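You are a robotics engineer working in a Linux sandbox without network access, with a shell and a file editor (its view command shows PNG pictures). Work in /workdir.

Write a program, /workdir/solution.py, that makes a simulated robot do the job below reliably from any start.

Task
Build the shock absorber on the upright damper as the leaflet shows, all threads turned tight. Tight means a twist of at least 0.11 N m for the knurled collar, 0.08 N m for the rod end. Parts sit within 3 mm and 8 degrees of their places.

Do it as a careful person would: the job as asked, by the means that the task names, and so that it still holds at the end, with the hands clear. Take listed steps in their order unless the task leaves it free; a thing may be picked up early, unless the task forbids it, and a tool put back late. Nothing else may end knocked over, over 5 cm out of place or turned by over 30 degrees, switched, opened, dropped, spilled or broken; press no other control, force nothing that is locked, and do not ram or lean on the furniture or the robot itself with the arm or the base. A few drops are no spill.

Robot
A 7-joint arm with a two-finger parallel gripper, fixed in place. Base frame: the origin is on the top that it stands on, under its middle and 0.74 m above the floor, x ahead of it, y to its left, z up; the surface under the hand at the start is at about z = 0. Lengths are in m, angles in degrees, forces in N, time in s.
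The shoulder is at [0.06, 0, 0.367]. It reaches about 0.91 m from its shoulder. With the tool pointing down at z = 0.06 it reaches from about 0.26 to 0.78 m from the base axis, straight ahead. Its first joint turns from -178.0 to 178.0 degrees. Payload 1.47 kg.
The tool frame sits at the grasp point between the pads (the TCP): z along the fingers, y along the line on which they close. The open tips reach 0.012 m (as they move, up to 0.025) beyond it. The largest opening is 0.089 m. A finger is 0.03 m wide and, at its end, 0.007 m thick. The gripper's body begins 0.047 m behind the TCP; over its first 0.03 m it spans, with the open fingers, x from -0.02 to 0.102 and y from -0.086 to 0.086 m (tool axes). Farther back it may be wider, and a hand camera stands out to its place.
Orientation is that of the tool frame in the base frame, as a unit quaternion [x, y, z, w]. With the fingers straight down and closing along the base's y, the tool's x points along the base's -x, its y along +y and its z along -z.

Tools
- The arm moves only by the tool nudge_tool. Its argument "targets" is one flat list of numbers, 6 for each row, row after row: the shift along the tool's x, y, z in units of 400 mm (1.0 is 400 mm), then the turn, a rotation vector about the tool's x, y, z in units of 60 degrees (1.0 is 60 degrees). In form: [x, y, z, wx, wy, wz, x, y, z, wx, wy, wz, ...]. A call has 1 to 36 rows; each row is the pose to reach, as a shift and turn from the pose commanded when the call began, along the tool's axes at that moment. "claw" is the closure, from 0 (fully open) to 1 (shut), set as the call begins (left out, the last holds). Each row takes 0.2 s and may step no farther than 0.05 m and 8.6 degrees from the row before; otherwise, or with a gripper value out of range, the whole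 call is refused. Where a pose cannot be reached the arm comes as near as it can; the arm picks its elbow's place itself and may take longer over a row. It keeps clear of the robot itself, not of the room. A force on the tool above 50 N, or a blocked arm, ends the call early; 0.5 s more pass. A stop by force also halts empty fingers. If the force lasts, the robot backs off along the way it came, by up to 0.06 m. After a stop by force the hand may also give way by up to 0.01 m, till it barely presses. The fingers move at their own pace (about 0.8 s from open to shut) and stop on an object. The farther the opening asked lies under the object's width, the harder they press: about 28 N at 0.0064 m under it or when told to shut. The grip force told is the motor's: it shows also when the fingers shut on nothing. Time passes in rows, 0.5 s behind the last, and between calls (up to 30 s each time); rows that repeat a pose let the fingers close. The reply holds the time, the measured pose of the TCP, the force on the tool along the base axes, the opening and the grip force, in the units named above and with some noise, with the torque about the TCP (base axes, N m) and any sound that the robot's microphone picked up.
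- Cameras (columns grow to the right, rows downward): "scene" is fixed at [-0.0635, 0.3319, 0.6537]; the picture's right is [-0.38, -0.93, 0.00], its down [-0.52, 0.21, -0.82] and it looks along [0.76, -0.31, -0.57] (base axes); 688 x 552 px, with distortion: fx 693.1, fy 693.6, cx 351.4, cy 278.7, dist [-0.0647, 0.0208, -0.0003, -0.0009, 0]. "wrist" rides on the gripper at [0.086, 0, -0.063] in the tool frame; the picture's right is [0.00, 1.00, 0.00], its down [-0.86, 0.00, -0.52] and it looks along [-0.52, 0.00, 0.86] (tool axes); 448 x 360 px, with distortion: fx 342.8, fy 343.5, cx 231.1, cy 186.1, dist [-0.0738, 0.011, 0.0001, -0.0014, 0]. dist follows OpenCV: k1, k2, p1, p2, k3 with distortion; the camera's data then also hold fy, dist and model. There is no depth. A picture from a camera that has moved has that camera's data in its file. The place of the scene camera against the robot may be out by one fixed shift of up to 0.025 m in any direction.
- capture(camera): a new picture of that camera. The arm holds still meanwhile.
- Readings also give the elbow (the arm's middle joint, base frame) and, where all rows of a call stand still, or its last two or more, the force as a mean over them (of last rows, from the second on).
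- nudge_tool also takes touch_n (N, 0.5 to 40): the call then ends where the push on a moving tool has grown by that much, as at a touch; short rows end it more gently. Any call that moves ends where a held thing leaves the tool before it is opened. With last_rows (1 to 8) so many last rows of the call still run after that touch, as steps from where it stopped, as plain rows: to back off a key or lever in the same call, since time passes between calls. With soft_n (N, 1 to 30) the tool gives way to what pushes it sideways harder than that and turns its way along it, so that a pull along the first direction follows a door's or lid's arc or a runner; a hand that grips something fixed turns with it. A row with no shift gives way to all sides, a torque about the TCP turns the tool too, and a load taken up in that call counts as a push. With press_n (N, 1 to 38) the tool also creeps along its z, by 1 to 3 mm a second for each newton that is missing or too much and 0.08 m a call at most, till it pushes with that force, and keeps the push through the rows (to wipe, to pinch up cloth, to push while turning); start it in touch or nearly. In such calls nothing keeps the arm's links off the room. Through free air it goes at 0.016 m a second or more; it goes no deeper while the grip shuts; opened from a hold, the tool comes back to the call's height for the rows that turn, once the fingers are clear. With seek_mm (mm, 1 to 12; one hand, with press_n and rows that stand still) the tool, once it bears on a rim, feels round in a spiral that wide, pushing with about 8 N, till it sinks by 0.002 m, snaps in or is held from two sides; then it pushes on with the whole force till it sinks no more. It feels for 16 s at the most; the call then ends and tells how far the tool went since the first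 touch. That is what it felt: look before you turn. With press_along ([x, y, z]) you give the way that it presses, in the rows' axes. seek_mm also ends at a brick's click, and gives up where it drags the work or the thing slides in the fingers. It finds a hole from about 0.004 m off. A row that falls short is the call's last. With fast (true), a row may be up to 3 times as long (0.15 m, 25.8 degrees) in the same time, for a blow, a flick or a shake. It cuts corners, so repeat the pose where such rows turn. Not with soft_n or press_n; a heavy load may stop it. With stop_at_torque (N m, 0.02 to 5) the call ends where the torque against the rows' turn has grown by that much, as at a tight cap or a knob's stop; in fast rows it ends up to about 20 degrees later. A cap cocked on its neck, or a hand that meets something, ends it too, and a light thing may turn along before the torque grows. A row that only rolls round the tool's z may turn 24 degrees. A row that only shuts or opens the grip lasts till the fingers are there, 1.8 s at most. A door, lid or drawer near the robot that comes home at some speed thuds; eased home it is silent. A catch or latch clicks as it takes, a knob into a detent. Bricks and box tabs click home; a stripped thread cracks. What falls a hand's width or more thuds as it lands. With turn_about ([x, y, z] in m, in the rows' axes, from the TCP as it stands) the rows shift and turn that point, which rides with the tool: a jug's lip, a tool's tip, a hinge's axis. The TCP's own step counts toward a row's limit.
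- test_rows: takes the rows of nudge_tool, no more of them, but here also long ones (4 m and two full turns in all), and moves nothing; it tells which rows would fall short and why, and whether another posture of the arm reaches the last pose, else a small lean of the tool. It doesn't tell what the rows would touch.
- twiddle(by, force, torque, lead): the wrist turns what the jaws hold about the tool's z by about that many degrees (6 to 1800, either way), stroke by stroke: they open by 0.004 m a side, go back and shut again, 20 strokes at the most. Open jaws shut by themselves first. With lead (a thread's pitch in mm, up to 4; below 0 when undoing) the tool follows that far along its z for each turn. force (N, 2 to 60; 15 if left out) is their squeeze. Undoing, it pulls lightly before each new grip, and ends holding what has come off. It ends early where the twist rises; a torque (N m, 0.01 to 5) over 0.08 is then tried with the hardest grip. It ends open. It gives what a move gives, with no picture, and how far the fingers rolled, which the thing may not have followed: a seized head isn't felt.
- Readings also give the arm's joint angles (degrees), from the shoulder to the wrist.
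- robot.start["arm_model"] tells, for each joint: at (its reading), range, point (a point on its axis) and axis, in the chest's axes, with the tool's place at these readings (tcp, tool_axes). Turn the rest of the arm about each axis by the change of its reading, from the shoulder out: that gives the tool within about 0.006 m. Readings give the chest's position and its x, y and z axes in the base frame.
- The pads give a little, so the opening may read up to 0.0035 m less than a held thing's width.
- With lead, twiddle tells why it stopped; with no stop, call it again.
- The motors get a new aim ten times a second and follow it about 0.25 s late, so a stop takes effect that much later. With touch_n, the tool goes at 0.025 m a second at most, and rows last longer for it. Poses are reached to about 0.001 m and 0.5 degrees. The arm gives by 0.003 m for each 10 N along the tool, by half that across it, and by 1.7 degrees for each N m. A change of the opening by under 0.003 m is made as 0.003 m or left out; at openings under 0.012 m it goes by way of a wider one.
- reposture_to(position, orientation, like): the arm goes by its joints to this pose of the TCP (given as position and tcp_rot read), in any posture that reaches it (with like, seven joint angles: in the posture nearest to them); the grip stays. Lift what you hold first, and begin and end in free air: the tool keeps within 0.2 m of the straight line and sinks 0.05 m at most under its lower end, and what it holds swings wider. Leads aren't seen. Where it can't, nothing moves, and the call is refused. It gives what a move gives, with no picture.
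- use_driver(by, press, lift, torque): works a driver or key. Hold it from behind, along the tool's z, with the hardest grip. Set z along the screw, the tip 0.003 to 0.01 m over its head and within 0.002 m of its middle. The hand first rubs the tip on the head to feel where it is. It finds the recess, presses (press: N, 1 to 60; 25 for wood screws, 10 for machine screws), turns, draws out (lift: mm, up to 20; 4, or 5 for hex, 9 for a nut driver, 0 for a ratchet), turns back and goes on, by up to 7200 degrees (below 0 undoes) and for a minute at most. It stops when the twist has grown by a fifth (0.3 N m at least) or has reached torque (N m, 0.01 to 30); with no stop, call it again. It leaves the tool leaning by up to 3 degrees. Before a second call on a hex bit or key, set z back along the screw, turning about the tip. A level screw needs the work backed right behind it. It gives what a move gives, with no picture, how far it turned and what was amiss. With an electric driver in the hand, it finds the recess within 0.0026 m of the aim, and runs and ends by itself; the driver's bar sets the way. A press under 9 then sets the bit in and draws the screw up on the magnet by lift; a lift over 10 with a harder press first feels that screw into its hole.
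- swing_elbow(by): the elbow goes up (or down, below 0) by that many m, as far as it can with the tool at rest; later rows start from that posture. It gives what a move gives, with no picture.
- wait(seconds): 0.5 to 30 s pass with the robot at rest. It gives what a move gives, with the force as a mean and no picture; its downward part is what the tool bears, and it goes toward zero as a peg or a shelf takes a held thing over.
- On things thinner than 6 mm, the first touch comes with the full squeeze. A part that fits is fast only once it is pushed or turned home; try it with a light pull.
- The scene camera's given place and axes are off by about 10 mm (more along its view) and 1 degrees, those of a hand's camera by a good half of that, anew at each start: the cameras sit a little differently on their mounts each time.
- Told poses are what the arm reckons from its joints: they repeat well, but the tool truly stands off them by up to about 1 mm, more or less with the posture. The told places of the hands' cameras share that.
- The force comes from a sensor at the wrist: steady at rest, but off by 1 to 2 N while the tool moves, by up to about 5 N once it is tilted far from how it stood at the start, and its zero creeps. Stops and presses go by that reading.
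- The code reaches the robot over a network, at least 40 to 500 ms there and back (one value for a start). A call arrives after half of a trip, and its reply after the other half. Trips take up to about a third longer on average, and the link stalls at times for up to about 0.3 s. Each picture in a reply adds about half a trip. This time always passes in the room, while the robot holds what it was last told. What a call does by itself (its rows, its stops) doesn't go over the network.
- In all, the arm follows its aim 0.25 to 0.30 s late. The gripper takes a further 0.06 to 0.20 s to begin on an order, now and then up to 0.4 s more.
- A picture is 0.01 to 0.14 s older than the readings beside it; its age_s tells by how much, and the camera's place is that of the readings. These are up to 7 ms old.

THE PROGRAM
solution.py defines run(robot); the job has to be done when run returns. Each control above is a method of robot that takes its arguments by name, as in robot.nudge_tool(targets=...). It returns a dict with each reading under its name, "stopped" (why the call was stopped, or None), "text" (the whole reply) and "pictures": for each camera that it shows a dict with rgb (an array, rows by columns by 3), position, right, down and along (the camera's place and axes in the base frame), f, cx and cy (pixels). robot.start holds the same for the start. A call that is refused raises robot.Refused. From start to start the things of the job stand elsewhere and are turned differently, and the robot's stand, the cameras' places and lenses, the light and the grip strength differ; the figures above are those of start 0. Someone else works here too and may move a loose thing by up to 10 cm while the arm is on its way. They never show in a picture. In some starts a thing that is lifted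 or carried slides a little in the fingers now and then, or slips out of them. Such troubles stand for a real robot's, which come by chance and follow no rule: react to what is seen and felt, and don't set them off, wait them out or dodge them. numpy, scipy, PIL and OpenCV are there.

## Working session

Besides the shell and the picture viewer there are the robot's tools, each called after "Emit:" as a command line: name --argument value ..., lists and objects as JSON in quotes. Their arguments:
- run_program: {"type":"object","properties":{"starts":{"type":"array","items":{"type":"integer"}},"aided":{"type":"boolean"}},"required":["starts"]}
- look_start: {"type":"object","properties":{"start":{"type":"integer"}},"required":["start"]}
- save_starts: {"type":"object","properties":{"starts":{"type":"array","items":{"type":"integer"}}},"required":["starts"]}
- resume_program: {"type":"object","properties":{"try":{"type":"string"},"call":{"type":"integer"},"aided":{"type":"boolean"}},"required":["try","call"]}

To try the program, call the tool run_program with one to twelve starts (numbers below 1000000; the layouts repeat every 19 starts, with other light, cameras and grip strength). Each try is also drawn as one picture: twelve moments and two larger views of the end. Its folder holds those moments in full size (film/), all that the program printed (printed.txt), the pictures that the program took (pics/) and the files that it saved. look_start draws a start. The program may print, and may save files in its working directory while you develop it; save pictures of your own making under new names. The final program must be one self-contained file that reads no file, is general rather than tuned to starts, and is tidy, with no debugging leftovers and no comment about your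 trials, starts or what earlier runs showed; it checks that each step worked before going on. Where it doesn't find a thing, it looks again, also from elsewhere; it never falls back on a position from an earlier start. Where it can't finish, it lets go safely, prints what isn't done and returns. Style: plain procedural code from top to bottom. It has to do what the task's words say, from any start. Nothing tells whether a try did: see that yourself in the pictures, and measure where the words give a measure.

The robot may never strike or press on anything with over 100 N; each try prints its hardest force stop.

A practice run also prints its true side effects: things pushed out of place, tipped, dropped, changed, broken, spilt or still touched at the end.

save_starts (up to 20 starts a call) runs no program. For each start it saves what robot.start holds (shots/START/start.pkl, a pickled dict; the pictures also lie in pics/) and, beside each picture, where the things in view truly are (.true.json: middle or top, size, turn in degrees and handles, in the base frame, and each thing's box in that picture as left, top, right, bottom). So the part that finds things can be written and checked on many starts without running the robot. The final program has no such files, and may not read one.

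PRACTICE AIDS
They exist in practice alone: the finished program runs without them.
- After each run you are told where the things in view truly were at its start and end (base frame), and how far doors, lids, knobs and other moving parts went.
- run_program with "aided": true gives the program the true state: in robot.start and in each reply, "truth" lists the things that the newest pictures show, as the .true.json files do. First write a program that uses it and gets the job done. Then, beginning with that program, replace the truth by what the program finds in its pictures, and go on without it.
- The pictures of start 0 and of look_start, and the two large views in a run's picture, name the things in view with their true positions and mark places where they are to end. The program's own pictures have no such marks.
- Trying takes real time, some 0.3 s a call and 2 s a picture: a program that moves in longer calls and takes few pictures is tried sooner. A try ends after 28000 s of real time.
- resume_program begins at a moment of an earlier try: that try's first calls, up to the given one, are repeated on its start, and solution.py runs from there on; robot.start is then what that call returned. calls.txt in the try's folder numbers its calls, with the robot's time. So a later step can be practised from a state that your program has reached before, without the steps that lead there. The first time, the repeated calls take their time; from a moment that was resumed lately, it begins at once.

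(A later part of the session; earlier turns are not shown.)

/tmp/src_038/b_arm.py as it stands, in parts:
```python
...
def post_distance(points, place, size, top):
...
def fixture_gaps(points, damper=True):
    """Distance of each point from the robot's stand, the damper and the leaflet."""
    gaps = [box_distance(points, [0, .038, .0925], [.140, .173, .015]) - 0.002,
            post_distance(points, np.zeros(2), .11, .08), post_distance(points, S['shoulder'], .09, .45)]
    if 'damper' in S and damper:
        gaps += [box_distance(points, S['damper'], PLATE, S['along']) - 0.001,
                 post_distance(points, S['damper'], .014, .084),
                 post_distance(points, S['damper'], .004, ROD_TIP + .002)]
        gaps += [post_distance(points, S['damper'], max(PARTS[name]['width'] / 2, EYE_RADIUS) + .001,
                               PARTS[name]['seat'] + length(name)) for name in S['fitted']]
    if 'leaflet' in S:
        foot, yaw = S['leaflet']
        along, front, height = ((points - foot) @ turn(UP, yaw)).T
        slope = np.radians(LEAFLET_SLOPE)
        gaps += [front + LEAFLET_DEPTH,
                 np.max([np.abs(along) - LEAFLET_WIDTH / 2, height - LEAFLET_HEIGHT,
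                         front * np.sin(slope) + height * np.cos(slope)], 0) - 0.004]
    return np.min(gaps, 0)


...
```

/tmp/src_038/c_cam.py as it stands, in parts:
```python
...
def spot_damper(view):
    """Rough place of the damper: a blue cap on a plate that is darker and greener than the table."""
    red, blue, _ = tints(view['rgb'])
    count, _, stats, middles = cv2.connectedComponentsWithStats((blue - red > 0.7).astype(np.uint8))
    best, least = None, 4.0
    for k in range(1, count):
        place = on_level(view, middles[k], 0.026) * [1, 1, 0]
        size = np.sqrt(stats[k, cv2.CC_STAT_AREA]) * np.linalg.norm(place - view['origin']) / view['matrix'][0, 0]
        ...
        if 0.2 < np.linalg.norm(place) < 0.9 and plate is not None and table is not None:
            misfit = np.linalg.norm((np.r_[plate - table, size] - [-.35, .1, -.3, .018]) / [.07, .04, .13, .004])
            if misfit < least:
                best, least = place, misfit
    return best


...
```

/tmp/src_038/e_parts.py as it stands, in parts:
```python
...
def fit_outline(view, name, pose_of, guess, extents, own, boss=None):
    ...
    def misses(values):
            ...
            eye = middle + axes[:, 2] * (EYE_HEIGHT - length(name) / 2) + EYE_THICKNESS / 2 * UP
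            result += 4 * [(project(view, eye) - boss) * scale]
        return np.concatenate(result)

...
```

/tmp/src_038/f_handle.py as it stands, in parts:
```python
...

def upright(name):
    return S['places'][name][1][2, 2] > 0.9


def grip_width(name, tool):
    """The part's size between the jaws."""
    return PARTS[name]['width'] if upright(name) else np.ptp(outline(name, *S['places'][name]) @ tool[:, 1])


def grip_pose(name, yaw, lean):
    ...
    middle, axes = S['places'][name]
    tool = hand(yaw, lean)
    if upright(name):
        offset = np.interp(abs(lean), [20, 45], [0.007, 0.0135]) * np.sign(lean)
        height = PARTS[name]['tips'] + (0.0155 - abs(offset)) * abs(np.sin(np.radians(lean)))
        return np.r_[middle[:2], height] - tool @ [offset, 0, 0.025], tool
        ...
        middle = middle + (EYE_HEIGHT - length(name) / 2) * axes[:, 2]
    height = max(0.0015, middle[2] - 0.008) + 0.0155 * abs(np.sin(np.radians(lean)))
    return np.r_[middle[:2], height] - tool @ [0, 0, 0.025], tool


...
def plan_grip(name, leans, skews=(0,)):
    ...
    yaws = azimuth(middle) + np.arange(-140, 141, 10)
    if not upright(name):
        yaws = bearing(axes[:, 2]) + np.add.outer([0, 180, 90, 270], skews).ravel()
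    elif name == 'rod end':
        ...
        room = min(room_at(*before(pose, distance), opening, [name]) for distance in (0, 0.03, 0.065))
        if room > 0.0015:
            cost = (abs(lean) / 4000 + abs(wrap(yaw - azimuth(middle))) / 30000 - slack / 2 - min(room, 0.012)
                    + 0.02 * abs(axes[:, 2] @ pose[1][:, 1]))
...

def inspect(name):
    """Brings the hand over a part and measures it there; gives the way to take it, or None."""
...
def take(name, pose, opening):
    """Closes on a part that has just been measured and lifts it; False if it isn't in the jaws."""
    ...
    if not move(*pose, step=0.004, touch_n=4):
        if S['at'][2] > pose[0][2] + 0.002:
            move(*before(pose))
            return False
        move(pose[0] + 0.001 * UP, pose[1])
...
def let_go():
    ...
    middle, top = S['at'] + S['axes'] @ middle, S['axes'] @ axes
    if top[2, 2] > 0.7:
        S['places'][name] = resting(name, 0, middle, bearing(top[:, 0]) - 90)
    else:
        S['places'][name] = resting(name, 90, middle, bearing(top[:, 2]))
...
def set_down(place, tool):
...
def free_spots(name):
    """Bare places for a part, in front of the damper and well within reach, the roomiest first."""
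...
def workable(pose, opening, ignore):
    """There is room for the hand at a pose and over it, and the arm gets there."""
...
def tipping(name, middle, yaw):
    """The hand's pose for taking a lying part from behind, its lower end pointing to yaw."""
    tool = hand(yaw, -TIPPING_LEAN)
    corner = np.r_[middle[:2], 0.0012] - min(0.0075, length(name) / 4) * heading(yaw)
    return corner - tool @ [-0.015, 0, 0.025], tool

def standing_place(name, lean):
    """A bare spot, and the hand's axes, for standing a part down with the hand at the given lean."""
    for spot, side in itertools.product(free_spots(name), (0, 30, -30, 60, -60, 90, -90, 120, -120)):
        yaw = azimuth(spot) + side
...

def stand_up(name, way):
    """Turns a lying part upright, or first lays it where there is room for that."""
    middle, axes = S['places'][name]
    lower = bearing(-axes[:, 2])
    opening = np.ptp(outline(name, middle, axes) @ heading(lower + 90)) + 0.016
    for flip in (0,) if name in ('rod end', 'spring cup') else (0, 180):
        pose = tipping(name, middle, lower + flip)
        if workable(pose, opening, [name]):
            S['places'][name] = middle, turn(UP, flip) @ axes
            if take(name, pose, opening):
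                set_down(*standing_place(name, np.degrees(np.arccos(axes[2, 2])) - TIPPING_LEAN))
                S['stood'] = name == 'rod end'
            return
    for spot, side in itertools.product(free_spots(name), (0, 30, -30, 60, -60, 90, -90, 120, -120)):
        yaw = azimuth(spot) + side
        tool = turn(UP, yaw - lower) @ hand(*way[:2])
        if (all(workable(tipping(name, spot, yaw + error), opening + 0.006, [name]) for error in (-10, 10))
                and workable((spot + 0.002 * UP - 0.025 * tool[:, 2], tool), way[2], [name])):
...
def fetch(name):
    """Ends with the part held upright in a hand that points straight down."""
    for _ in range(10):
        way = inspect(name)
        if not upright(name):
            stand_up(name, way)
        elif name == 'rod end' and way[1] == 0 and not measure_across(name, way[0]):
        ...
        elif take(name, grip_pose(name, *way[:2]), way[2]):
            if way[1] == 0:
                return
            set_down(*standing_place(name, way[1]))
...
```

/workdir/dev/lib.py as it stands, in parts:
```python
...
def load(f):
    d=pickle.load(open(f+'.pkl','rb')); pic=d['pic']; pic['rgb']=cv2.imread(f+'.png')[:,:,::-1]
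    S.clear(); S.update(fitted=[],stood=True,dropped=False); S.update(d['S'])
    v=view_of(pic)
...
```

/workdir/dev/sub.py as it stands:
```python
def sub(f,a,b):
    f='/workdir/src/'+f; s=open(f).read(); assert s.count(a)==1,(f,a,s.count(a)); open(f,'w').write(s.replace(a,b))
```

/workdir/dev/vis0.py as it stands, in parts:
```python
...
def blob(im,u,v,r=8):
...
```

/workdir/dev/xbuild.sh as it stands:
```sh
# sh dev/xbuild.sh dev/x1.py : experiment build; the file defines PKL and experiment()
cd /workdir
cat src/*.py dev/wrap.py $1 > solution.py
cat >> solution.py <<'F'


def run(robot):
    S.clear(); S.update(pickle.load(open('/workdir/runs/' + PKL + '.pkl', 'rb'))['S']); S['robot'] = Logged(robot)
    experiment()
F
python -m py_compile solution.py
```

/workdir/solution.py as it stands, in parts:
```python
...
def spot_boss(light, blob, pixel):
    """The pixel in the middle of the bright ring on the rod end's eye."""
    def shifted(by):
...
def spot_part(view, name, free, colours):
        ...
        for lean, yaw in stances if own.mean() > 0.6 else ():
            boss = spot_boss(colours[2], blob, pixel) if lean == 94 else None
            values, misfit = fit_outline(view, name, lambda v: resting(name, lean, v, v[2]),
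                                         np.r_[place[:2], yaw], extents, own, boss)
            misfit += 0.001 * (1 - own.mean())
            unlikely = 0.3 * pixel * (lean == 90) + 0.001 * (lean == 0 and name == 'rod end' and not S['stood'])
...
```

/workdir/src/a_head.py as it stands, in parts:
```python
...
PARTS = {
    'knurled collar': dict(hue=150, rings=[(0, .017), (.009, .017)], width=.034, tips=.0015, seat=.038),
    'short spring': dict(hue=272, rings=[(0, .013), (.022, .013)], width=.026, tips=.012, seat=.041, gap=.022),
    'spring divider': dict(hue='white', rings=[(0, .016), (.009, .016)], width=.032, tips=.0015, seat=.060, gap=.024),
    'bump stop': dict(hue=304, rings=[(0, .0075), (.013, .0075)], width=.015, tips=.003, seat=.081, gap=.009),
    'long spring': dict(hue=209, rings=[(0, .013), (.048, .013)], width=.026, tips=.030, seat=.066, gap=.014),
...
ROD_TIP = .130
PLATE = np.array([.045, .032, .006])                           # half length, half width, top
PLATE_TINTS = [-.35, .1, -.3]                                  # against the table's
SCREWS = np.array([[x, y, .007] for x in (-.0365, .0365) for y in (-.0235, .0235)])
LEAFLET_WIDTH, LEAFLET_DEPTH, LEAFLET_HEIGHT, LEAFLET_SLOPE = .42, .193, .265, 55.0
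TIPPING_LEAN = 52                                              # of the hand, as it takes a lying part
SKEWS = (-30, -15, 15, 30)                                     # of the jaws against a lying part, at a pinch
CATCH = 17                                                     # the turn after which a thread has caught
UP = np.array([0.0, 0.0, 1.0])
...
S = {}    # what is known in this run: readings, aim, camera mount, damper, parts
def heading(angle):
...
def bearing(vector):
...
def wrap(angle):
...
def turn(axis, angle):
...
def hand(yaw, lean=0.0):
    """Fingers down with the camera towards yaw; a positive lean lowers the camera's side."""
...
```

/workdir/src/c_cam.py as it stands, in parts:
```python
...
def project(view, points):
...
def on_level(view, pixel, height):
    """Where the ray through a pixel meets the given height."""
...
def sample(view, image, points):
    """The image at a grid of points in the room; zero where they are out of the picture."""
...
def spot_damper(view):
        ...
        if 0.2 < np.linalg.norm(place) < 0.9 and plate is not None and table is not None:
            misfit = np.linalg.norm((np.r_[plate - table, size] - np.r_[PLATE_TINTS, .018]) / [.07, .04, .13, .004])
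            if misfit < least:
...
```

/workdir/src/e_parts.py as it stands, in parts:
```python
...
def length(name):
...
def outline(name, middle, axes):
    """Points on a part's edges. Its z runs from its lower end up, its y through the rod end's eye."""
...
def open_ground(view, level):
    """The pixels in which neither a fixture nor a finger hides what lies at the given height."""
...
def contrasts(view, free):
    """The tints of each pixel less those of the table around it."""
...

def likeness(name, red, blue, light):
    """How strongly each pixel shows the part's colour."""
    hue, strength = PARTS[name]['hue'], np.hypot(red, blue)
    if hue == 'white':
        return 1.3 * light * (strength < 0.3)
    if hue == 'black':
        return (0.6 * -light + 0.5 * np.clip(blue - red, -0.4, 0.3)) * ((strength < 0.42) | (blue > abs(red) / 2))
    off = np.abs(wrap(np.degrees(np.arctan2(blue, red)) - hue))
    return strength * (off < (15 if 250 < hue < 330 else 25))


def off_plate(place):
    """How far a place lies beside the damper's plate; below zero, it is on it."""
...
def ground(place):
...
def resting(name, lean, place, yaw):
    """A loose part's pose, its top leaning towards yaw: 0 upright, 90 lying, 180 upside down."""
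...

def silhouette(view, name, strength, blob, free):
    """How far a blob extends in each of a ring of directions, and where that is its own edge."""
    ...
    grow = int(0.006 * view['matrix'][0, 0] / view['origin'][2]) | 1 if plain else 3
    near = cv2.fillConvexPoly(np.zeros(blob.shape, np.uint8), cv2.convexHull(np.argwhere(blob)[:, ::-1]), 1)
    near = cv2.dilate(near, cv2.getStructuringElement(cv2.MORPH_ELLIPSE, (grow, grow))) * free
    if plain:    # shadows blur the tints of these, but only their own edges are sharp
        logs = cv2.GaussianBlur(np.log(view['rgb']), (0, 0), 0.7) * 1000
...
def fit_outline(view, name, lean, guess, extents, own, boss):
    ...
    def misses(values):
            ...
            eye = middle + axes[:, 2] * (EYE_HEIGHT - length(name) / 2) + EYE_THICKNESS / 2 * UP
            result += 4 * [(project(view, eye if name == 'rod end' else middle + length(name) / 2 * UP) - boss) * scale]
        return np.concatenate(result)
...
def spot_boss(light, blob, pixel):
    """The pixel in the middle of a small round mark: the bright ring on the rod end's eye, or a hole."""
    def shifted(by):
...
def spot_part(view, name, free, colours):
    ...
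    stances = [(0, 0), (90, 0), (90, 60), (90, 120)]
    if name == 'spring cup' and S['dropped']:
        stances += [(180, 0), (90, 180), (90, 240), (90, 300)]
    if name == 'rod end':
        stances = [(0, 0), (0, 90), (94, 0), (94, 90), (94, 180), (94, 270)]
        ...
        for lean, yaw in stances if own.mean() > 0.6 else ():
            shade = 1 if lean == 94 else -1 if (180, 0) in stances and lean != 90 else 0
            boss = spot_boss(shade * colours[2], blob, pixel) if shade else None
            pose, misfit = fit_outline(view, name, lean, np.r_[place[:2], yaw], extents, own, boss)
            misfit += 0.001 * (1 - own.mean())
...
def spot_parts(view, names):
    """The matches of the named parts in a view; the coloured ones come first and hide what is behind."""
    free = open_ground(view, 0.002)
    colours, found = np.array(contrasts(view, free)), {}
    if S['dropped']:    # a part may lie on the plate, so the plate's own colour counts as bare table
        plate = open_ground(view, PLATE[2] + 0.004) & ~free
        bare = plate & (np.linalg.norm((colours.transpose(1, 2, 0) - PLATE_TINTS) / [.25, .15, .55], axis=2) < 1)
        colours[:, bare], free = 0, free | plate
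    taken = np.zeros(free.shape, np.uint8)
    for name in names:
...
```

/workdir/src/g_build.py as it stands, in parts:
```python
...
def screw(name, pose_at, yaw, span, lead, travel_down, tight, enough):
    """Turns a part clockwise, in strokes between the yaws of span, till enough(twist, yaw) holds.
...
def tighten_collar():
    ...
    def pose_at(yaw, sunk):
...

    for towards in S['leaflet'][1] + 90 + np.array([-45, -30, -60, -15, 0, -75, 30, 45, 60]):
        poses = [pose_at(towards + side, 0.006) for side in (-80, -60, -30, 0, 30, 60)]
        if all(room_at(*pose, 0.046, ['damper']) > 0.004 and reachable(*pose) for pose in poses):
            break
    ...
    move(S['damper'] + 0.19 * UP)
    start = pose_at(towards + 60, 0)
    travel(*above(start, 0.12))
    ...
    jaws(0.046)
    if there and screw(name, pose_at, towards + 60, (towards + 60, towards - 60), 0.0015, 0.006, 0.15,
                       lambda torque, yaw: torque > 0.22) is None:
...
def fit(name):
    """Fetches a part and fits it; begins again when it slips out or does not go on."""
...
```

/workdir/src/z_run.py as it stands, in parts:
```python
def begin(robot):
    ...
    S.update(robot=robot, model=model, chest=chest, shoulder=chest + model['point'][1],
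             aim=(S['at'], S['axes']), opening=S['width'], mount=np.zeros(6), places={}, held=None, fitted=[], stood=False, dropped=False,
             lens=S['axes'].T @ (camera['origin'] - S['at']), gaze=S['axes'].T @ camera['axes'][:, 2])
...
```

```bash
cd /workdir && cat > dev/t17.py <<'E'
exec(open('dev/lib.py').read())
ims=[]
_fo=fit_outline
for f,n in [a.split(':') for a in sys.argv[1:]]:
    name=[k for k in PARTS if n in k][0]
    v=load('runs/'+f); S['dropped']=True; c=np.array(v['truth'][name]['centre']); q=project(v,c).astype(int); R=[]
    def fit_outline(view,nm,lean,guess,ext,own,boss):
        r=_fo(view,nm,lean,guess,ext,own,boss)
        if nm==name and np.linalg.norm(r[0][0]-c)<0.03: R.append((round(r[1]*1000,2),lean,round(own.mean(),1),r[0],boss,ext))
        return r
    spot_parts(v,[k for k in PARTS if k not in S['fitted']])
    R.sort(key=lambda r:r[0]); print(f,name,[r[:3] for r in R[:4]])
    P=60; im=cv2.resize(cv2.copyMakeBorder(v['raw'],P,P,P,P,0)[q[1]:q[1]+2*P,q[0]:q[0]+2*P,::-1],None,fx=3,fy=3,interpolation=cv2.INTER_CUBIC)
    T=lambda p:((p-q+P+.5)*3).astype(np.int32)
    if R: cv2.polylines(im,[cv2.convexHull(T(project(v,outline(name,*R[0][3]))))],True,(0,255,0),1)
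    for r in R:
        if r[4] is not None: cv2.circle(im,tuple(T(r[4]).tolist()),3,(0,255,255),-1)
    ims.append(im)
cv2.imwrite('w/m.png',np.hstack(ims))
E
python dev/t17.py 039_start1/005:cup 039_start1/002:cup 039_start1/008:collar 036_start1/031:collar
```

```text
039_start1/005 spring cup [(np.float64(1.14), 90, np.float64(1.0)), (np.float64(1.15), 90, np.float64(1.0)), (np.float64(1.2), 90, np.float64(1.0)), (np.float64(1.34), 90, np.float64(1.0))]
039_start1/002 spring cup [(np.float64(0.62), 90, np.float64(1.0)), (np.float64(0.62), 90, np.float64(1.0)), (np.float64(0.62), 90, np.float64(1.0)), (np.float64(0.68), 90, np.float64(1.0))]
039_start1/008 knurled collar []
036_start1/031 knurled collar []
```

View /workdir/w/m.png

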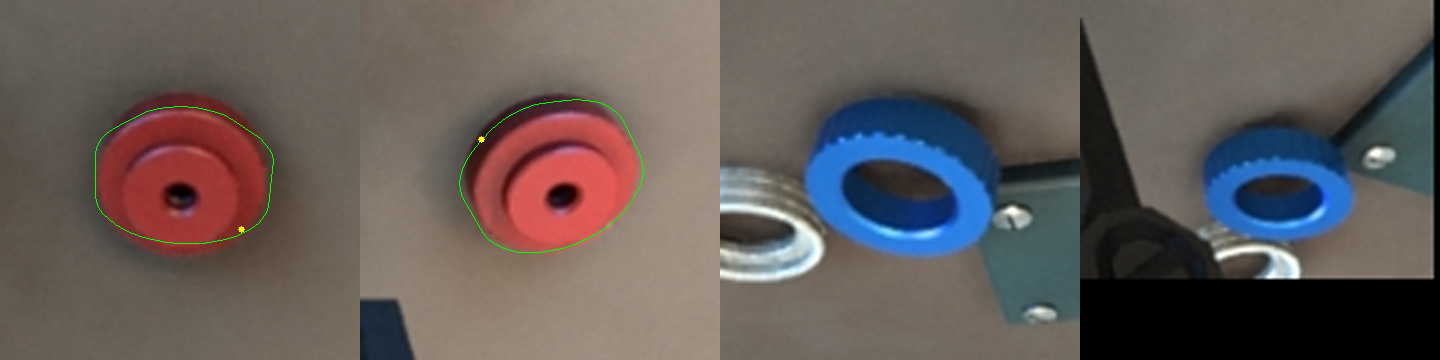

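```bash
cd /workdir && python - <<'E'
exec(open('dev/sub.py').read())
sub('e_parts.py','''def likeness(name, red, blue, light):
    """How strongly each pixel shows the part's colour."""
    hue, strength = PARTS[name]['hue'], np.hypot(red, blue)
    if hue == 'white':
        return 1.3 * light * (strength < 0.3)
    if hue == 'black':
        return (0.6 * -light + 0.5 * np.clip(blue - red, -0.4, 0.3)) * ((strength < 0.42) | (blue > abs(red) / 2))
    off = np.abs(wrap(np.degrees(np.arctan2(blue, red)) - hue))
    return strength * (off < (15 if 250 < hue < 330 else 25))
''','''def likeness(name, red, blue, light, plate):
    """How strongly each pixel shows the part's colour; on the tinted plate, only a strong colour counts."""
    hue, strength = PARTS[name]['hue'], np.hypot(red, blue)
    if hue == 'white':
        strength = 1.3 * light * (strength < 0.3)
    elif hue == 'black':
        strength = (0.6 * -light + 0.5 * np.clip(blue - red, -0.4, 0.3)) * ((strength < 0.42) | (blue > abs(red) / 2))
    else:
        strength *= np.abs(wrap(np.degrees(np.arctan2(blue, red)) - hue)) < (15 if 250 < hue < 330 else 25)
    return strength * (~plate | (strength > 0.7))
''')
sub('e_parts.py','''    colours, found = np.array(contrasts(view, free)), {}
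    if S['dropped']:    # a part may lie on the plate, so the plate's own colour counts as bare table
        plate = open_ground(view, PLATE[2] + 0.004) & ~free
        bare = plate & (np.linalg.norm((colours.transpose(1, 2, 0) - PLATE_TINTS) / [.25, .15, .55], axis=2) < 1)
        colours[:, bare], free = 0, free | plate
''','''    colours, found = contrasts(view, free) + [~free], {}
    if S['dropped']:    # then a part may lie on the plate
        free = open_ground(view, PLATE[2] + 0.004)
''')
sub('a_head.py','''PLATE_TINTS = [-.35, .1, -.3]                                  # against the table's
''','')
sub('c_cam.py','np.r_[PLATE_TINTS, .018]','[-.35, .1, -.3, .018]')
sub('e_parts.py','''"""The pixel in the middle of a small round mark: the bright ring on the rod end's eye, or a hole."""''','''"""The pixel in the middle of the bright ring on the rod end's eye."""''')
sub('e_parts.py','''    near = cv2.fillConvexPoly(np.zeros(blob.shape, np.uint8), cv2.convexHull(np.argwhere(blob)[:, ::-1]), 1)
    return np.array(cv2.minMaxLoc(cv2.GaussianBlur(response, (0, 0), 0.8), near)[3], float)
''','''    return np.array(cv2.minMaxLoc(cv2.GaussianBlur(response, (0, 0), 0.8), filled(blob))[3], float)


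def spot_hole(light, blob, pixel):
    """The pixel in the middle of the cup's dark bore."""
    inner = cv2.erode(filled(blob), np.ones(2 * [int(0.012 / pixel)]))
    return np.array(cv2.minMaxLoc(cv2.GaussianBlur(light, (0, 0), 0.0015 / pixel), inner)[2], float)
''')
sub('e_parts.py','''    near = cv2.fillConvexPoly(np.zeros(blob.shape, np.uint8), cv2.convexHull(np.argwhere(blob)[:, ::-1]), 1)
    near = cv2.dilate(near, ''','''    near = cv2.dilate(filled(blob), ''')
sub('e_parts.py','''def silhouette(''','''def filled(blob):
    return cv2.fillConvexPoly(np.zeros(blob.shape, np.uint8), cv2.convexHull(np.argwhere(blob)[:, ::-1]), 1)


def silhouette(''')
sub('e_parts.py','''            shade = 1 if lean == 94 else -1 if (180, 0) in stances and lean != 90 else 0
            boss = spot_boss(shade * colours[2], blob, pixel) if shade else None
''','''            boss = spot_boss(colours[2], blob, pixel) if lean == 94 else None
            if (180, 0) in stances and lean != 90:
                boss = spot_hole(colours[2], blob, pixel)
''')
E
python dev/t16.py '036_start[01]' '039_*' | cut -c1-250 | sed 's/short spring/ss/g; s/spring divider/div/g; s/knurled collar/col/g; s/spring cup/cup/g' | awk 'NR>8'
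```

```text
036_start0/029 z160 ss(0,off-3): None
036_start0/030 z154 ss(0,off-3): None
036_start0/032 z422 ss(0,off-3): (0, [2, -1, 0], 1.0) | div(90,off14): (90, [-1, 0, 0], 1.0)
036_start0/033 z155 ss(0,off-3): None | div(90,off14): None
036_start0/035 z422 ss(0,off-3): (0, [3, 0, 0], 1.0) | div(161,off14): (0, [0, 2, -4], 0.7)
036_start0/036 z183 ss(0,off-3): None | div(161,off14): None
036_start0/038 z422 ss(0,off-3): (0, [1, -2, 0], 1.0) | div(161,off14): (0, [-3, -1, -4], 0.6)
036_start0/039 z156 ss(0,off-3): None | div(161,off14): None
036_start0/041 z423 ss(0,off-3): (0, [1, -2, 0], 1.0) | div(161,off14): (0, [-3, 0, -4], 0.6) | cup(0,off-9): (180, [-2, -1, 0], 1.0)
036_start0/042 z423 ss(0,off-3): (0, [2, -2, 0], 1.0) | div(161,off14): (0, [-1, -1, -4], 0.7) | cup(0,off-9): None
036_start0/043 z439 ss(0,off-3): (0, [-1, -3, 0], 1.0) | div(161,off14): (0, [-5, -1, -4], 0.6) | cup(0,off-9): (180, [-3, -2, 0], 0.9)
036_start0/044 z422 ss(0,off-3): None | div(161,off14): None | cup(0,off-9): None
036_start0/045 z422 ss(0,off-3): None | div(161,off14): None | cup(0,off-9): None
036_start0/046 z422 ss(0,off-3): (0, [-1, -1, 0], 1.0) | div(161,off14): (0, [-6, 2, -5], 0.7) | cup(0,off-9): (180, [-3, 1, 0], 1.0)
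036_start0/047 z439 ss(0,off-3): (0, [-1, -2, 0], 0.8) | div(161,off14): None | cup(0,off-9): (0, [-2, -2, 0], 0.6)
036_start0/048 z440 ss(0,off-3): None | div(161,off14): None | cup(0,off-9): None
036_start1/018 z423 col(12,off12): (0, [1, -1, -4], 1.0)
036_start1/019 z164 col(12,off12): None
036_start1/021 z423 col(12,off12): (0, [0, -4, -4], 1.0)
036_start1/022 z154 col(12,off12): (0, [-3, 4, -4], 1.0)
036_start1/024 z422 col(12,off12): (0, [-2, -1, -4], 1.0)
036_start1/025 z156 col(12,off12): None
036_start1/027 z423 col(12,off12): (0, [-1, -4, -4], 1.0)
036_start1/028 z183 col(12,off12): (0, [-1, -2, -4], 1.0)
036_start1/030 z423 col(12,off12): (0, [0, -3, -4], 1.0)
036_start1/031 z155 col(12,off12): None
036_start1/033 z423 col(12,off12): (0, [1, -4, -4], 1.0) | cup(180,off150): (180, [0, -1, 0], 1.0)
039_start1/000 z154 col(12,off12): None | cup(180,off150): None
039_start1/001 z154 col(12,off12): (0, [3, -4, -4], 1.0) | WRONG long spring | cup(180,off150): (0, [-2, 1, 0], 1.0)
039_start1/002 z154 col(12,off12): (0, [3, -3, -4], 0.9) | cup(180,off150): (180, [-1, 2, 0], 1.0)
039_start1/003 z156 col(12,off12): None | cup(180,off150): (180, [-1, 0, 0], 1.0)
039_start1/004 z156 col(12,off12): None | cup(180,off150): (180, [0, 0, 0], 1.0)
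039_start1/005 z155 col(12,off12): None | cup(180,off150): (0, [-2, 1, 0], 1.0)
039_start1/006 z157 col(12,off12): None | cup(180,off150): None
039_start1/007 z157 col(12,off12): None | cup(180,off150): (180, [0, 1, 0], 1.0)
039_start1/008 z98 col(12,off12): (0, [3, -4, -3], 1.0) | cup(180,off150): None
```

```bash
cd /workdir && cat > dev/t18.py <<'E'
exec(open('dev/lib.py').read())
out={0:[],180:[]}
for f in sorted(glob.glob('runs/03[5-9]_*/*.pkl')):
    p=pickle.load(open(f,'rb')); t=p['truth'].get('spring cup'); s=p['S']
    if 'scan' not in p['who'] or not t or 'spring cup' in s['fitted'] or t['tilt'] not in (0,180): continue
    c=np.array(t['centre'])
    if np.linalg.norm((c-s['at'])[:2])>0.06 or s['at'][2]>0.15: continue
    v=load(f[:-4]); free=open_ground(v,.002); col=contrasts(v,free)+[~free]; st=(likeness('spring cup',*col)*free).astype(np.float32); blob=st>.5
    n,l,stats,_=cv2.connectedComponentsWithStats(blob.astype(np.uint8))
    if n<2: continue
    blob=l==1+np.argmax(stats[1:,4]); pixel=np.linalg.norm(c-v['origin'])/v['matrix'][0,0]
    top=on_level(v,spot_hole(col[2],blob,pixel),0.012); away=heading(bearing(top-v['origin']))
    d=np.arange(.008,.02,.0001); prof=sample(v,st,(top+d[:,None]*away)[None])[0]
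    out[t['tilt']].append(round(float(d[0]+.0001*np.sum(prof>.5*np.percentile(st[blob],75)))*1000,1))
print({k:sorted(v) for k,v in out.items()})
E
python dev/t18.py
```

```text
{0: [14.8, 14.8, 15.0, 15.0, 15.0, 15.0, 15.1, 15.1, 15.1, 15.1, 15.1, 15.2, 15.2, 15.2, 15.2, 15.2, 15.2, 15.2, 15.3, 15.3, 15.3, 15.4, 15.4, 15.4, 15.4, 15.4, 15.4, 15.4, 15.5, 15.5, 15.5, 15.6, 15.6, 15.6, 15.7, 15.8, 16.0, 16.1], 180: [12.9, 13.1, 13.2]}
```

```bash
cd /workdir && python - <<'E'
exec(open('dev/sub.py').read())
sub('e_parts.py','''def spot_hole(light, blob, pixel):
    """The pixel in the middle of the cup's dark bore."""
    inner = cv2.erode(filled(blob), np.ones(2 * [int(0.012 / pixel)]))
    return np.array(cv2.minMaxLoc(cv2.GaussianBlur(light, (0, 0), 0.0015 / pixel), inner)[2], float)
''','''def upside_down(view, place, strength, light, blob, pixel):
    """The cup shows its spigot: then its far rim lies lower, and so seems nearer to the dark bore."""
    inner = cv2.erode(filled(blob), np.ones(2 * [int(0.012 / pixel)]))
    bore = cv2.minMaxLoc(cv2.GaussianBlur(light, (0, 0), 0.0015 / pixel), inner)[2]
    bore = on_level(view, bore, ground(place) + length('spring cup'))
    rim = bore + 0.014 * heading(bearing(bore - view['origin']))
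    return sample(view, strength, rim[None, None])[0, 0] < 0.5 * np.percentile(strength[blob], 75)
''')
sub('e_parts.py','''    if name == 'spring cup' and S['dropped']:
        stances += [(180, 0), (90, 180), (90, 240), (90, 300)]
''','''    if name == 'spring cup':
        stances += [(90, 180), (90, 240), (90, 300)]
''')
sub('e_parts.py','''            if (180, 0) in stances and lean != 90:
                boss = spot_hole(colours[2], blob, pixel)
''','''            if name == 'spring cup' and lean == 0 and S['dropped']:
                lean = 180 * upside_down(view, place, strength, colours[2], blob, pixel)
''')
sub('e_parts.py','''project(view, eye if name == 'rod end' else middle + length(name) / 2 * UP)''','project(view, eye)')

# handling
sub('f_handle.py','''def upright(name):
    return S['places'][name][1][2, 2] > 0.9
''','''def standing(name):
    return abs(S['places'][name][1][2, 2]) > 0.9


def upright(name):
    return S['places'][name][1][2, 2] > 0.9
''')
sub('f_handle.py',"if upright(name) else np.ptp","if standing(name) else np.ptp")
sub('f_handle.py','''    tool = hand(yaw, lean)
    if upright(name):
        offset = np.interp(abs(lean), [20, 45], [0.007, 0.0135]) * np.sign(lean)
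        height = PARTS[name]['tips'] + (0.0155''','''    tool, lowest = hand(yaw, lean), 0.0015 + 1.3 * ground(middle)
    if standing(name):
        offset = np.interp(abs(lean), [20, 45], [0.007, 0.0135]) * np.sign(lean)
        height = max(lowest, ground(middle) + PARTS[name]['tips']) + (0.0155''')
sub('f_handle.py',"max(0.0015, middle[2] - 0.008)","max(lowest, middle[2] - 0.008)")
sub('f_handle.py','''    if not upright(name):
        yaws =''','''    if not standing(name):
        yaws =''')
sub('f_handle.py','''    if top[2, 2] > 0.7:
        S['places'][name] = resting(name, 0, middle, bearing(top[:, 0]) - 90)
''','''    if abs(top[2, 2]) > 0.7:
        S['places'][name] = resting(name, 180 * (top[2, 2] < 0), middle, bearing(top[:, 0]) - 90)
''')
sub('f_handle.py','''    """The hand's pose for taking a lying part from behind, its lower end pointing to yaw."""
    tool = hand(yaw, -TIPPING_LEAN)
    corner = np.r_[middle[:2], 0.0012] - min(0.0075, length(name) / 4) * heading(yaw)
''','''    """The hand's pose for taking a part from behind, to stand it on the side that points to yaw."""
    tool = hand(yaw, -TIPPING_LEAN)
    back = 0.003 if standing(name) else np.clip(0.75 * S['places'][name][0][2], 0.0075, 0.010)
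    corner = np.r_[middle[:2], 0.0012] - back * heading(yaw)
''')
sub('f_handle.py','''def stand_up(name, way):
    """Turns a lying part upright, or first lays it where there is room for that."""
    middle, axes = S['places'][name]
    lower = bearing(-axes[:, 2])
    opening = np.ptp(outline(name, middle, axes) @ heading(lower + 90)) + 0.016
    for flip in (0,) if name in ('rod end', 'spring cup') else (0, 180):
        pose = tipping(name, middle, lower + flip)
        if workable(pose, opening, [name]):
            S['places'][name] = middle, turn(UP, flip) @ axes
            if take(name, pose, opening):
                set_down(*standing_place(name, np.degrees(np.arccos(axes[2, 2])) - TIPPING_LEAN))
                S['stood'] = name == 'rod end'
            return
    for spot, side in itertools.product(free_spots(name), (0, 30, -30, 60, -60, 90, -90, 120, -120)):
''','''def stand_up(name, way):
    """Tips a part over by a quarter turn towards upright, or first lays it where there is room for that."""
    middle, axes = S['places'][name]
    lower, flips = bearing(-axes[:, 2]), (0,) if name in ('rod end', 'spring cup') else (0, 180)
    if standing(name):
        lower, flips = way[0], SIDES
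    opening = np.ptp(outline(name, middle, axes) @ heading(lower + 90)) + 0.016
    for flip in flips:
        pose = tipping(name, middle, lower + flip)
        if workable(pose, opening, [name]):
            S['places'][name] = middle, turn(UP, flip) @ axes
            if take(name, pose, opening):
                set_down(*standing_place(name, (94 if name == 'rod end' else 90) - TIPPING_LEAN))
                S['stood'] = name == 'rod end'
            return
    for spot, side in itertools.product(free_spots(name), SIDES):
''')
sub('f_handle.py',"itertools.product(free_spots(name), (0, 30, -30, 60, -60, 90, -90, 120, -120))","itertools.product(free_spots(name), SIDES)")
sub('a_head.py',"CATCH = 17 ","SIDES = (0, 30, -30, 60, -60, 90, -90, 120, -120)              # yaws to try, from the most natural one\nCATCH = 17 ")
sub('f_handle.py','''        way = inspect(name)
        if not upright''','''        way = inspect(name)
        level = off_plate(S['places'][name][0]) > PARTS[name]['width'] / 2    # else it may lean on the plate
        if not upright''')
sub('f_handle.py','''            if way[1] == 0:
                return''','''            if way[1] == 0 and level:
                return''')
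E
cat > dev/x1.py <<'E'

PKL = '036_start1/033'


def experiment():
    S['aim'] = S['at'], S['axes']
    S['dropped'] = True
    try:
        for name in PARTS:
            fit(name)
            S['fitted'].append(name)
        print('built')
    except Trouble as e:
        print(name, e)
E
sh dev/xbuild.sh dev/x1.py
```

```text
(no output)
```

Emit:
resume_program --try "runs/036_start1" --call 169 --aided true

```text
start 1: the program ran to its end; ended at 1183 s after 482 calls; force stops 0; side effects: none; picture: runs/040_start1/film.png
truly, at the start (base frame, m): short spring middle [0.351, 0.485, 0.011], turned 167.0 degrees; spring divider middle [0.335, 0.292, 0.005], turned -108.0 degrees; bump stop middle [0.418, 0.459, 0.007], turned -56.0 degrees; long spring middle [0.323, 0.416, 0.024], turned 158.0 degrees; spring cup middle [0.289, 0.508, 0.006], turned -48.0 degrees; knurled collar middle [0.528, 0.557, 0.005], turned -14.0 degrees; rod end middle [0.475, 0.483, 0.006], turned 24.0 degrees; leaflet middle [0.542, 0.232, 0.133], turned -135.0 degrees
truly, at the end (base frame, m): short spring middle [0.414, 0.386, 0.052], turned 7.0 degrees; spring divider middle [0.414, 0.386, 0.065], turned -137.0 degrees; bump stop middle [0.414, 0.386, 0.088], turned 9.0 degrees; long spring middle [0.413, 0.385, 0.09], turned 60.0 degrees; spring cup middle [0.414, 0.386, 0.116], turned 90.0 degrees; knurled collar middle [0.414, 0.385, 0.037], turned 28.0 degrees; rod end middle [0.414, 0.385, 0.138], turned 45.0 degrees; leaflet middle [0.542, 0.232, 0.133], turned -135.0 degrees
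built
```

```bash
cd /workdir && python dev/sum.py runs/040_* | cut -c1-900; grep "# way\|TRUE" runs/040_start1/log.txt | sed 's/np.float64//g; s/wrist look<//' | cut -c1-130 | sed -E 's/([0-9]\.[0-9]{3})[0-9]+/\1/g' | head -60
```

```text
== 040_start1 c482 t1183 built
    knr:61.9 shg:52.0 spr:61.7 bup:129.1 80.9 log:65.8 spp:128.7 121.9 110.3 rod:130.5 128.3
    C 0.267 1439.743 -15.243 | shg 0.1 | spr 0.2 | SLIDE@025 [ 0.  -0.1  0.8] tilt 180 | bup 0.0 | log -0.1 | spp 0.5 | ! across -0.4 | ! back 0.01 -1.2 | R 0.320 2161.503 -2.635
  # way knurled collar ((123.262), 30, 0.05)
  # way knurled collar ((52.130), -20, 0.05)
c13 PIC 002 take<fetch<fit<experiment TRUE in hand [-2.8 -0.5 22.4] tilt 12 yaw -17.0
  # way knurled collar ((67.689), 0, 0.05)
c28 PIC 004 take<fetch<fit<experiment TRUE in hand [ 0.9 -0.3 21.7] tilt 0 yaw 57.0
c31 PIC 005 check_hold<put_on<fit<experiment TRUE in hand [ 0.9 -0.1 21.5] tilt 0 yaw 34.0
  # way short spring ((83.890), 0, (0.046))
  # way short spring ((85.430), 0, (0.046))
c118 PIC 008 take<stand_up<fetch<fit TRUE in hand [-0.1  0.2 16.8] tilt 89 yaw 178.0
  # way short spring ((338.328), 0, (0.042))
c133 PIC 010 take<stand_up<fetch<fit TRUE in hand [ 0.6  0.  25. ] tilt 90 yaw -112.0
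  # way short spring ((67.594), 0, 0.041)
c148 PIC 012 take<fetch<fit<experiment TRUE in hand [-0.  -0.9 26.2] tilt 0 yaw 32.0
c151 PIC 013 check_hold<put_on<fit<experiment TRUE in hand [-0.2 -0.4 25.4] tilt 0 yaw 9.0
  # way spring divider ((61.240), 0, 0.048)
c168 PIC 015 take<fetch<fit<experiment TRUE in hand [ 0.5 -0.6 21.9] tilt 0 yaw -120.0
c171 PIC 016 check_hold<put_on<fit<experiment TRUE in hand [ 1.  -0.4 22.9] tilt 0 yaw -136.0
  # way bump stop ((120.188), 0, (0.031))
c190 PIC 018 take<stand_up<fetch<fit TRUE in hand [ 0.4  0.3 18.9] tilt 90 yaw -150.0
  # way bump stop ((329.788), 0, (0.031))
  # way bump stop ((59.599), 0, 0.031)
  # way bump stop ((148.445), 0, (0.031))
c212 PIC 022 take<stand_up<fetch<fit TRUE in hand [-6.2  0.1 27.4] tilt 90 yaw -118.0
  # way bump stop ((53.177), 0, 0.031)
c227 PIC 024 take<fetch<fit<experiment TRUE in hand [ 0.8 -0.4 21. ] tilt 180 yaw 16.0
c231 PIC 025 check_hold<put_on<fit<experiment TRUE in hand [ 0.8 -0.5 21.8] tilt 180 yaw 8.0
  # way long spring ((355.740), 0, (0.042))
c251 PIC 027 take<stand_up<fetch<fit TRUE in hand [ 1.4  0.  25.4] tilt 90 yaw -94.0
  # way long spring ((53.059), 0, 0.041)
c266 PIC 029 take<fetch<fit<experiment TRUE in hand [-0.5 -0.4 30.7] tilt 0 yaw 68.0
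c269 PIC 030 check_hold<put_on<fit<experiment TRUE in hand [-0.7 -0.5 31. ] tilt 1 yaw 59.0
  # way spring cup ((64.950), 0, 0.046)
c289 PIC 032 take<stand_up<fetch<fit TRUE in hand [-9.   0.4 24.6] tilt 180 yaw -142.0
  # way spring cup ((93.315), 0, (0.046))
c306 PIC 034 take<stand_up<fetch<fit TRUE in hand [ 0.   0.2 17. ] tilt 90 yaw 172.0
  # way spring cup ((3.045), 0, (0.046))
c321 PIC 036 take<stand_up<fetch<fit TRUE in hand [ 2.2 -0.2 24.9] tilt 90 yaw 93.0
  # way spring cup ((63.109), 0, 0.046)
c336 PIC 038 take<fetch<fit<experiment TRUE in hand [ 0.4 -0.7 22.1] tilt 0 yaw 108.0
c339 PIC 039 check_hold<put_on<fit<experiment TRUE in hand [ 0.3 -0.6 22.6] tilt 0 yaw 90.0
  # way rod end ((115.342), 0, (0.035))
c362 PIC 041 take<stand_up<fetch<fit TRUE in hand [ 6.  -0.2 20.1] tilt 94 yaw 25.0
  # way rod end ((3.398), 0, (0.034))
c377 PIC 043 take<stand_up<fetch<fit TRUE in hand [-6.3 -0.7 28.3] tilt 94 yaw -89.0
  # way rod end ((32.971), 0, 0.026)
c395 PIC 046 take<fetch<fit<experiment TRUE in hand [ 0.4 -0.2 22.5] tilt 0 yaw 28.0
c398 PIC 047 check_hold<put_on<fit<experiment TRUE in hand [-0.1  0.1 23. ] tilt 1 yaw 45.0
```

```bash
cd /workdir && sed -i "s#036_start1/033#036_start0/048#" dev/x1.py && sh dev/xbuild.sh dev/x1.py
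```

```text
(no output)
```

Emit:
resume_program --try "runs/036_start0" --call 205 --aided true

```text
start 0: the program ran to its end; ended at 371 s after 45 calls; force stops 0; side effects: none; picture: runs/041_start0/film.png
truly, at the start (base frame, m): short spring middle [0.599, -0.086, 0.011], turned 87.0 degrees; spring divider middle [0.512, 0.079, 0.005], turned -142.0 degrees; bump stop middle [0.387, 0.057, 0.007], turned 68.0 degrees; long spring middle [0.672, 0.147, 0.024], turned 160.0 degrees; spring cup middle [0.676, 0.072, 0.006], turned 105.0 degrees; knurled collar middle [0.582, 0.12, 0.005], turned -11.0 degrees; rod end middle [0.456, 0.036, 0.006], turned -103.0 degrees; leaflet middle [0.531, -0.219, 0.133], turned -180.0 degrees
truly, at the end (base frame, m): short spring middle [0.607, -0.038, 0.017], turned 74.0 degrees; spring divider middle [0.561, 0.037, 0.005], turned -136.0 degrees; bump stop middle [0.502, 0.003, 0.007], turned 157.0 degrees; long spring middle [0.625, 0.074, 0.013], turned 131.0 degrees; spring cup middle [0.601, -0.002, 0.012], turned 87.0 degrees; knurled collar middle [0.565, -0.02, 0.043], turned -51.0 degrees; rod end middle [0.458, 0.035, 0.006], turned -103.0 degrees; leaflet middle [0.531, -0.219, 0.133], turned -180.0 degrees
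knurled collar there is no room to turn the collar
```

```bash
cd /workdir && python - <<'E'
exec(open('dev/sub.py').read())
sub('g_build.py','''    for towards in S['leaflet'][1] + 90 + np.array([-45, -30, -60, -15, 0, -75, 30, 45, 60]):
        poses = [pose_at(towards + side, 0.006) for side in (-80, -60, -30, 0, 30, 60)]
''','''    for stroke, aside in itertools.product((120, 60, 30), (15, 30, 0, 45, 60, -15, 90, 105, 120, -30, -45)):
        first = S['leaflet'][1] + 90 + aside
        poses = [pose_at(yaw, 0.006) for yaw in np.linspace(first, first - stroke - 20, 7)]
''')
sub('g_build.py',"start = pose_at(towards + 60, 0)","start = pose_at(first, 0)")
sub('g_build.py',"screw(name, pose_at, towards + 60, (towards + 60, towards - 60), 0.0015","screw(name, pose_at, first, (first, first - stroke), 0.0015")
E
sh dev/xbuild.sh dev/x1.py
```

```text
(no output)
```

Emit:
resume_program --try "runs/036_start0" --call 205 --aided true

```text
start 0: the program ran to its end; ended at 361 s after 49 calls; force stops 0; side effects: none; picture: runs/042_start0/film.png
truly, at the start (base frame, m): short spring middle [0.599, -0.086, 0.011], turned 87.0 degrees; spring divider middle [0.512, 0.079, 0.005], turned -142.0 degrees; bump stop middle [0.387, 0.057, 0.007], turned 68.0 degrees; long spring middle [0.672, 0.147, 0.024], turned 160.0 degrees; spring cup middle [0.676, 0.072, 0.006], turned 105.0 degrees; knurled collar middle [0.582, 0.12, 0.005], turned -11.0 degrees; rod end middle [0.456, 0.036, 0.006], turned -103.0 degrees; leaflet middle [0.531, -0.219, 0.133], turned -180.0 degrees
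truly, at the end (base frame, m): short spring middle [0.607, -0.038, 0.017], turned 74.0 degrees; spring divider middle [0.568, 0.041, 0.005], turned -143.0 degrees; bump stop middle [0.502, 0.003, 0.007], turned 157.0 degrees; long spring middle [0.625, 0.074, 0.013], turned 131.0 degrees; spring cup middle [0.601, -0.002, 0.012], turned 87.0 degrees; knurled collar middle [0.565, -0.02, 0.043], turned -69.0 degrees; rod end middle [0.458, 0.035, 0.006], turned -103.0 degrees; leaflet middle [0.531, -0.219, 0.133], turned -180.0 degrees
knurled collar there is no room to turn the collar
```

```bash
cd /workdir && cat > dev/x1.py <<'E'

PKL = '036_start0/048'


def experiment():
    S['aim'] = S['at'], S['axes']
    S['dropped'] = True
    for name in ('short spring', 'spring cup', 'spring divider'):
        try:
            fetch(name)
            set_down(*standing_place(name, 0))
            print('ok', name)
        except Trouble as e:
            print(name, e)
E
sh dev/xbuild.sh dev/x1.py
```

```text
(no output)
```

Emit:
resume_program --try "runs/036_start0" --call 205 --aided true

```text
start 0: the program ran to its end; ended at 573 s after 137 calls; force stops 0; side effects: none; picture: runs/043_start0/film.png
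truly, at the start (base frame, m): short spring middle [0.599, -0.086, 0.011], turned 87.0 degrees; spring divider middle [0.512, 0.079, 0.005], turned -142.0 degrees; bump stop middle [0.387, 0.057, 0.007], turned 68.0 degrees; long spring middle [0.672, 0.147, 0.024], turned 160.0 degrees; spring cup middle [0.676, 0.072, 0.006], turned 105.0 degrees; knurled collar middle [0.582, 0.12, 0.005], turned -11.0 degrees; rod end middle [0.456, 0.036, 0.006], turned -103.0 degrees; leaflet middle [0.531, -0.219, 0.133], turned -180.0 degrees
truly, at the end (base frame, m): short spring middle [0.505, 0.129, 0.011], turned 153.0 degrees; spring divider middle [0.566, 0.027, 0.009], turned -139.0 degrees; bump stop middle [0.502, 0.003, 0.007], turned 157.0 degrees; long spring middle [0.625, 0.074, 0.013], turned 131.0 degrees; spring cup middle [0.601, -0.002, 0.012], turned 87.0 degrees; knurled collar middle [0.579, 0.052, 0.005], turned -8.0 degrees; rod end middle [0.458, 0.035, 0.006], turned -103.0 degrees; leaflet middle [0.531, -0.219, 0.133], turned -180.0 degrees
ok short spring
spring cup the spring cup was not found within reach
spring divider the spring divider was not found within reach
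```

```bash
cd /workdir && grep "# way\|TRUE\|STOP" runs/043_start0/log.txt | sed 's/np.float64//g; s/wrist look<//' | cut -c1-130 | sed -E 's/([0-9]\.[0-9]{3})[0-9]+/\1/g' | head -40
```

```text
  # way short spring ((-14.126), 0, 0.041)
c15 PIC 003 take<fetch<experiment TRUE in hand [ 1.   0.6 26.3] tilt 0 yaw 74.0
c20 t326 nud 16 move<set_down<fetch<experiment {'touch_n': 2} p [504.2 130.3  37.3] yl 16.3 -0.1 e [-0.5 -0.2  8. ] F [-0.2, 0.4, 
  # way short spring ((16.353), 0, 0.041)
c32 PIC 005 take<fetch<experiment TRUE in hand [-0.5  0.8 25.6] tilt 0 yaw 153.0
c36 t347 nud 16 move<set_down<experiment {'touch_n': 2} p [505.3 129.8  36.2] yl 16.3 0.2 e [ 0.5 -0.7  6.5] F [-0.3, 0.6, 0.0] T 
  # way spring cup ((40.004), 0, 0.038)
  # way spring cup None
  # way spring cup ((39.820), 0, 0.038)
  # way spring cup ((9.839), 0, 0.046)
c54 t382 nud 5 move<take<fetch<experiment {'touch_n': 4} p [600.3  -0.4  48.5] yl 10.0 -0.1 e [ 0.3  0.9 14.2] F [-0.4, 0.5, -0.1]
  # way spring cup ((9.866), 0, 0.038)
c62 t391 nud 5 move<take<fetch<experiment {'touch_n': 4} p [599.8  -1.6  48.5] yl 10.1 -0.0 e [-0.2 -0.4 14.2] F [-0.6, 0.6, 0.3] 
  # way spring cup ((9.868), 0, 0.038)
c70 t402 nud 6 move<take<fetch<experiment {'touch_n': 4} p [600.9  -1.2  48.2] yl 9.6 0.1 e [ 0.7  0.1 13.9] F [-0.3, 0.4, 0.0] T 
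  # way spring cup ((9.865), 0, 0.038)
c78 t412 nud 5 move<take<fetch<experiment {'touch_n': 4} p [599.4  -1.3  48.3] yl 10.0 0.1 e [-0.7 -0.  14. ] F [-0.8, 0.7, 0.2] T
  # way spring cup ((9.867), 0, 0.038)
c86 t423 nud 6 move<take<fetch<experiment {'touch_n': 4} p [600.4  -1.2  48.3] yl 10.0 0.1 e [ 0.2  0.1 14. ] F [-1.0, 0.8, 0.7] T
  # way spring cup ((9.864), 0, 0.038)
  # way spring cup None
  # way spring cup ((39.831), 0, 0.038)
  # way spring cup None
  # way spring cup ((39.806), 0, 0.038)
  # way spring cup None
  # way spring cup ((39.814), 0, 0.038)
  # way spring cup None
  # way spring divider None
  # way spring divider None
  # way spring divider None
  # way spring divider None
  # way spring divider None
  # way spring divider None
  # way spring divider None
  # way spring divider None
```

```bash
cd /workdir && python - <<'E'
exec(open('dev/sub.py').read())
sub('b_arm.py',"post_distance(points, S['damper'], .004, ROD_TIP + .002)","post_distance(points, S['damper'], .009, ROD_TIP + .002)")
sub('f_handle.py','''        if room > 0.0015:
''','''        if room > 0.0015 and not any(np.linalg.norm(pose[0] - place) < 0.008 and np.trace(tool.T @ pose[1]) > 2.93
                                     for place, tool in S['blocked']):
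''')
sub('f_handle.py','''        if S['at'][2] > pose[0][2] + 0.002:
''','''        if S['at'][2] > pose[0][2] + 0.002:
            S['blocked'].append(pose)
''')
sub('z_run.py','dropped=False,','dropped=False, blocked=[],')
E
sed -i "s/S\['dropped'\] = True/S.update(dropped=True, blocked=[])/; s/, 'spring divider')/)/" dev/x1.py; sed -i "s/dropped=False)/dropped=False,blocked=[])/" dev/lib.py; sh dev/xbuild.sh dev/x1.py
```

```text
(no output)
```

Emit:
resume_program --try "runs/036_start0" --call 205 --aided true

```text
start 0: the program ran to its end; ended at 380 s after 48 calls; force stops 0; side effects: none; picture: runs/044_start0/film.png
truly, at the start (base frame, m): short spring middle [0.599, -0.086, 0.011], turned 87.0 degrees; spring divider middle [0.512, 0.079, 0.005], turned -142.0 degrees; bump stop middle [0.387, 0.057, 0.007], turned 68.0 degrees; long spring middle [0.672, 0.147, 0.024], turned 160.0 degrees; spring cup middle [0.676, 0.072, 0.006], turned 105.0 degrees; knurled collar middle [0.582, 0.12, 0.005], turned -11.0 degrees; rod end middle [0.456, 0.036, 0.006], turned -103.0 degrees; leaflet middle [0.531, -0.219, 0.133], turned -180.0 degrees
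truly, at the end (base frame, m): short spring middle [0.504, 0.13, 0.011], turned 32.0 degrees; spring divider middle [0.566, 0.027, 0.009], turned -139.0 degrees; bump stop middle [0.502, 0.003, 0.007], turned 157.0 degrees; long spring middle [0.625, 0.074, 0.013], turned 131.0 degrees; spring cup middle [0.601, -0.002, 0.012], turned 87.0 degrees; knurled collar middle [0.579, 0.052, 0.005], turned -8.0 degrees; rod end middle [0.458, 0.035, 0.006], turned -103.0 degrees; leaflet middle [0.531, -0.219, 0.133], turned -180.0 degrees
ok short spring
spring cup there is no room to stand the spring cup up
```

```bash
cd /workdir && grep "# way\|TRUE\|STOP" runs/044_start0/log.txt | sed 's/np.float64//g; s/wrist look<//' | cut -c1-130 | sed -E 's/([0-9]\.[0-9]{3})[0-9]+/\1/g' | tail -n +7 | head -24
```

```text
c40 t366 nud 16 move<set_down<experiment {'touch_n': 2} p [504.  130.3  36.9] yl 16.0 -0.0 e [-0.6 -0.1  8.1] F [-0.5, 0.3, -0.5] 
  # way spring cup ((76.962), 30, (0.020))
  # way spring cup ((29.297), 20, 0.046)
```

```bash
cd /workdir && grep "# scan\|PIC" runs/044_start0/log.txt | sed 's/np.float64//g; s/wrist look<//' | tail -n 8 | grep -o "PIC [0-9]*\|'spring cup': ([^']*" ; python dev/t17.py 044_start0/005:cup 044_start0/007:cup 044_start0/008:cup 2>&1 | sed 's/np.float64//g'
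```

```text
PIC 005
PIC 006
PIC 007
PIC 008
'spring cup': ([599.2, -6.6, 12.0], (-1.0), (0.6), (0.9))}
PIC 009
'spring cup': ([596.4, -2.7, 12.0], (-1.0), (0.3), (0.9)), 
044_start0/005 spring cup [((2.8), 90, (1.0)), ((2.8), 90, (1.0)), ((2.8), 90, (1.0)), ((2.89), 90, (1.0))]
044_start0/007 spring cup []
Traceback (most recent call last):
  File "/workdir/dev/t17.py", line 13, in <module>
    P=60; im=cv2.resize(cv2.copyMakeBorder(v['raw'],P,P,P,P,0)[q[1]:q[1]+2*P,q[0]:q[0]+2*P,::-1],None,fx=3,fy=3,interpolation=cv2.INTER_CUBIC)
             ~~~~~~~~~~^^^^^^^^^^^^^^^^^^^^^^^^^^^^^^^^^^^^^^^^^^^^^^^^^^^^^^^^^^^^^^^^^^^^^^^^^^^^^^^^^^^^^^^^^^^^^^^^^^^^^^^^^^^^^^^^^^^^^^^
cv2.error: OpenCV(4.12.0) /io/opencv/modules/imgproc/src/resize.cpp:4208: error: (-215:Assertion failed) !ssize.empty() in function 'resize'
```

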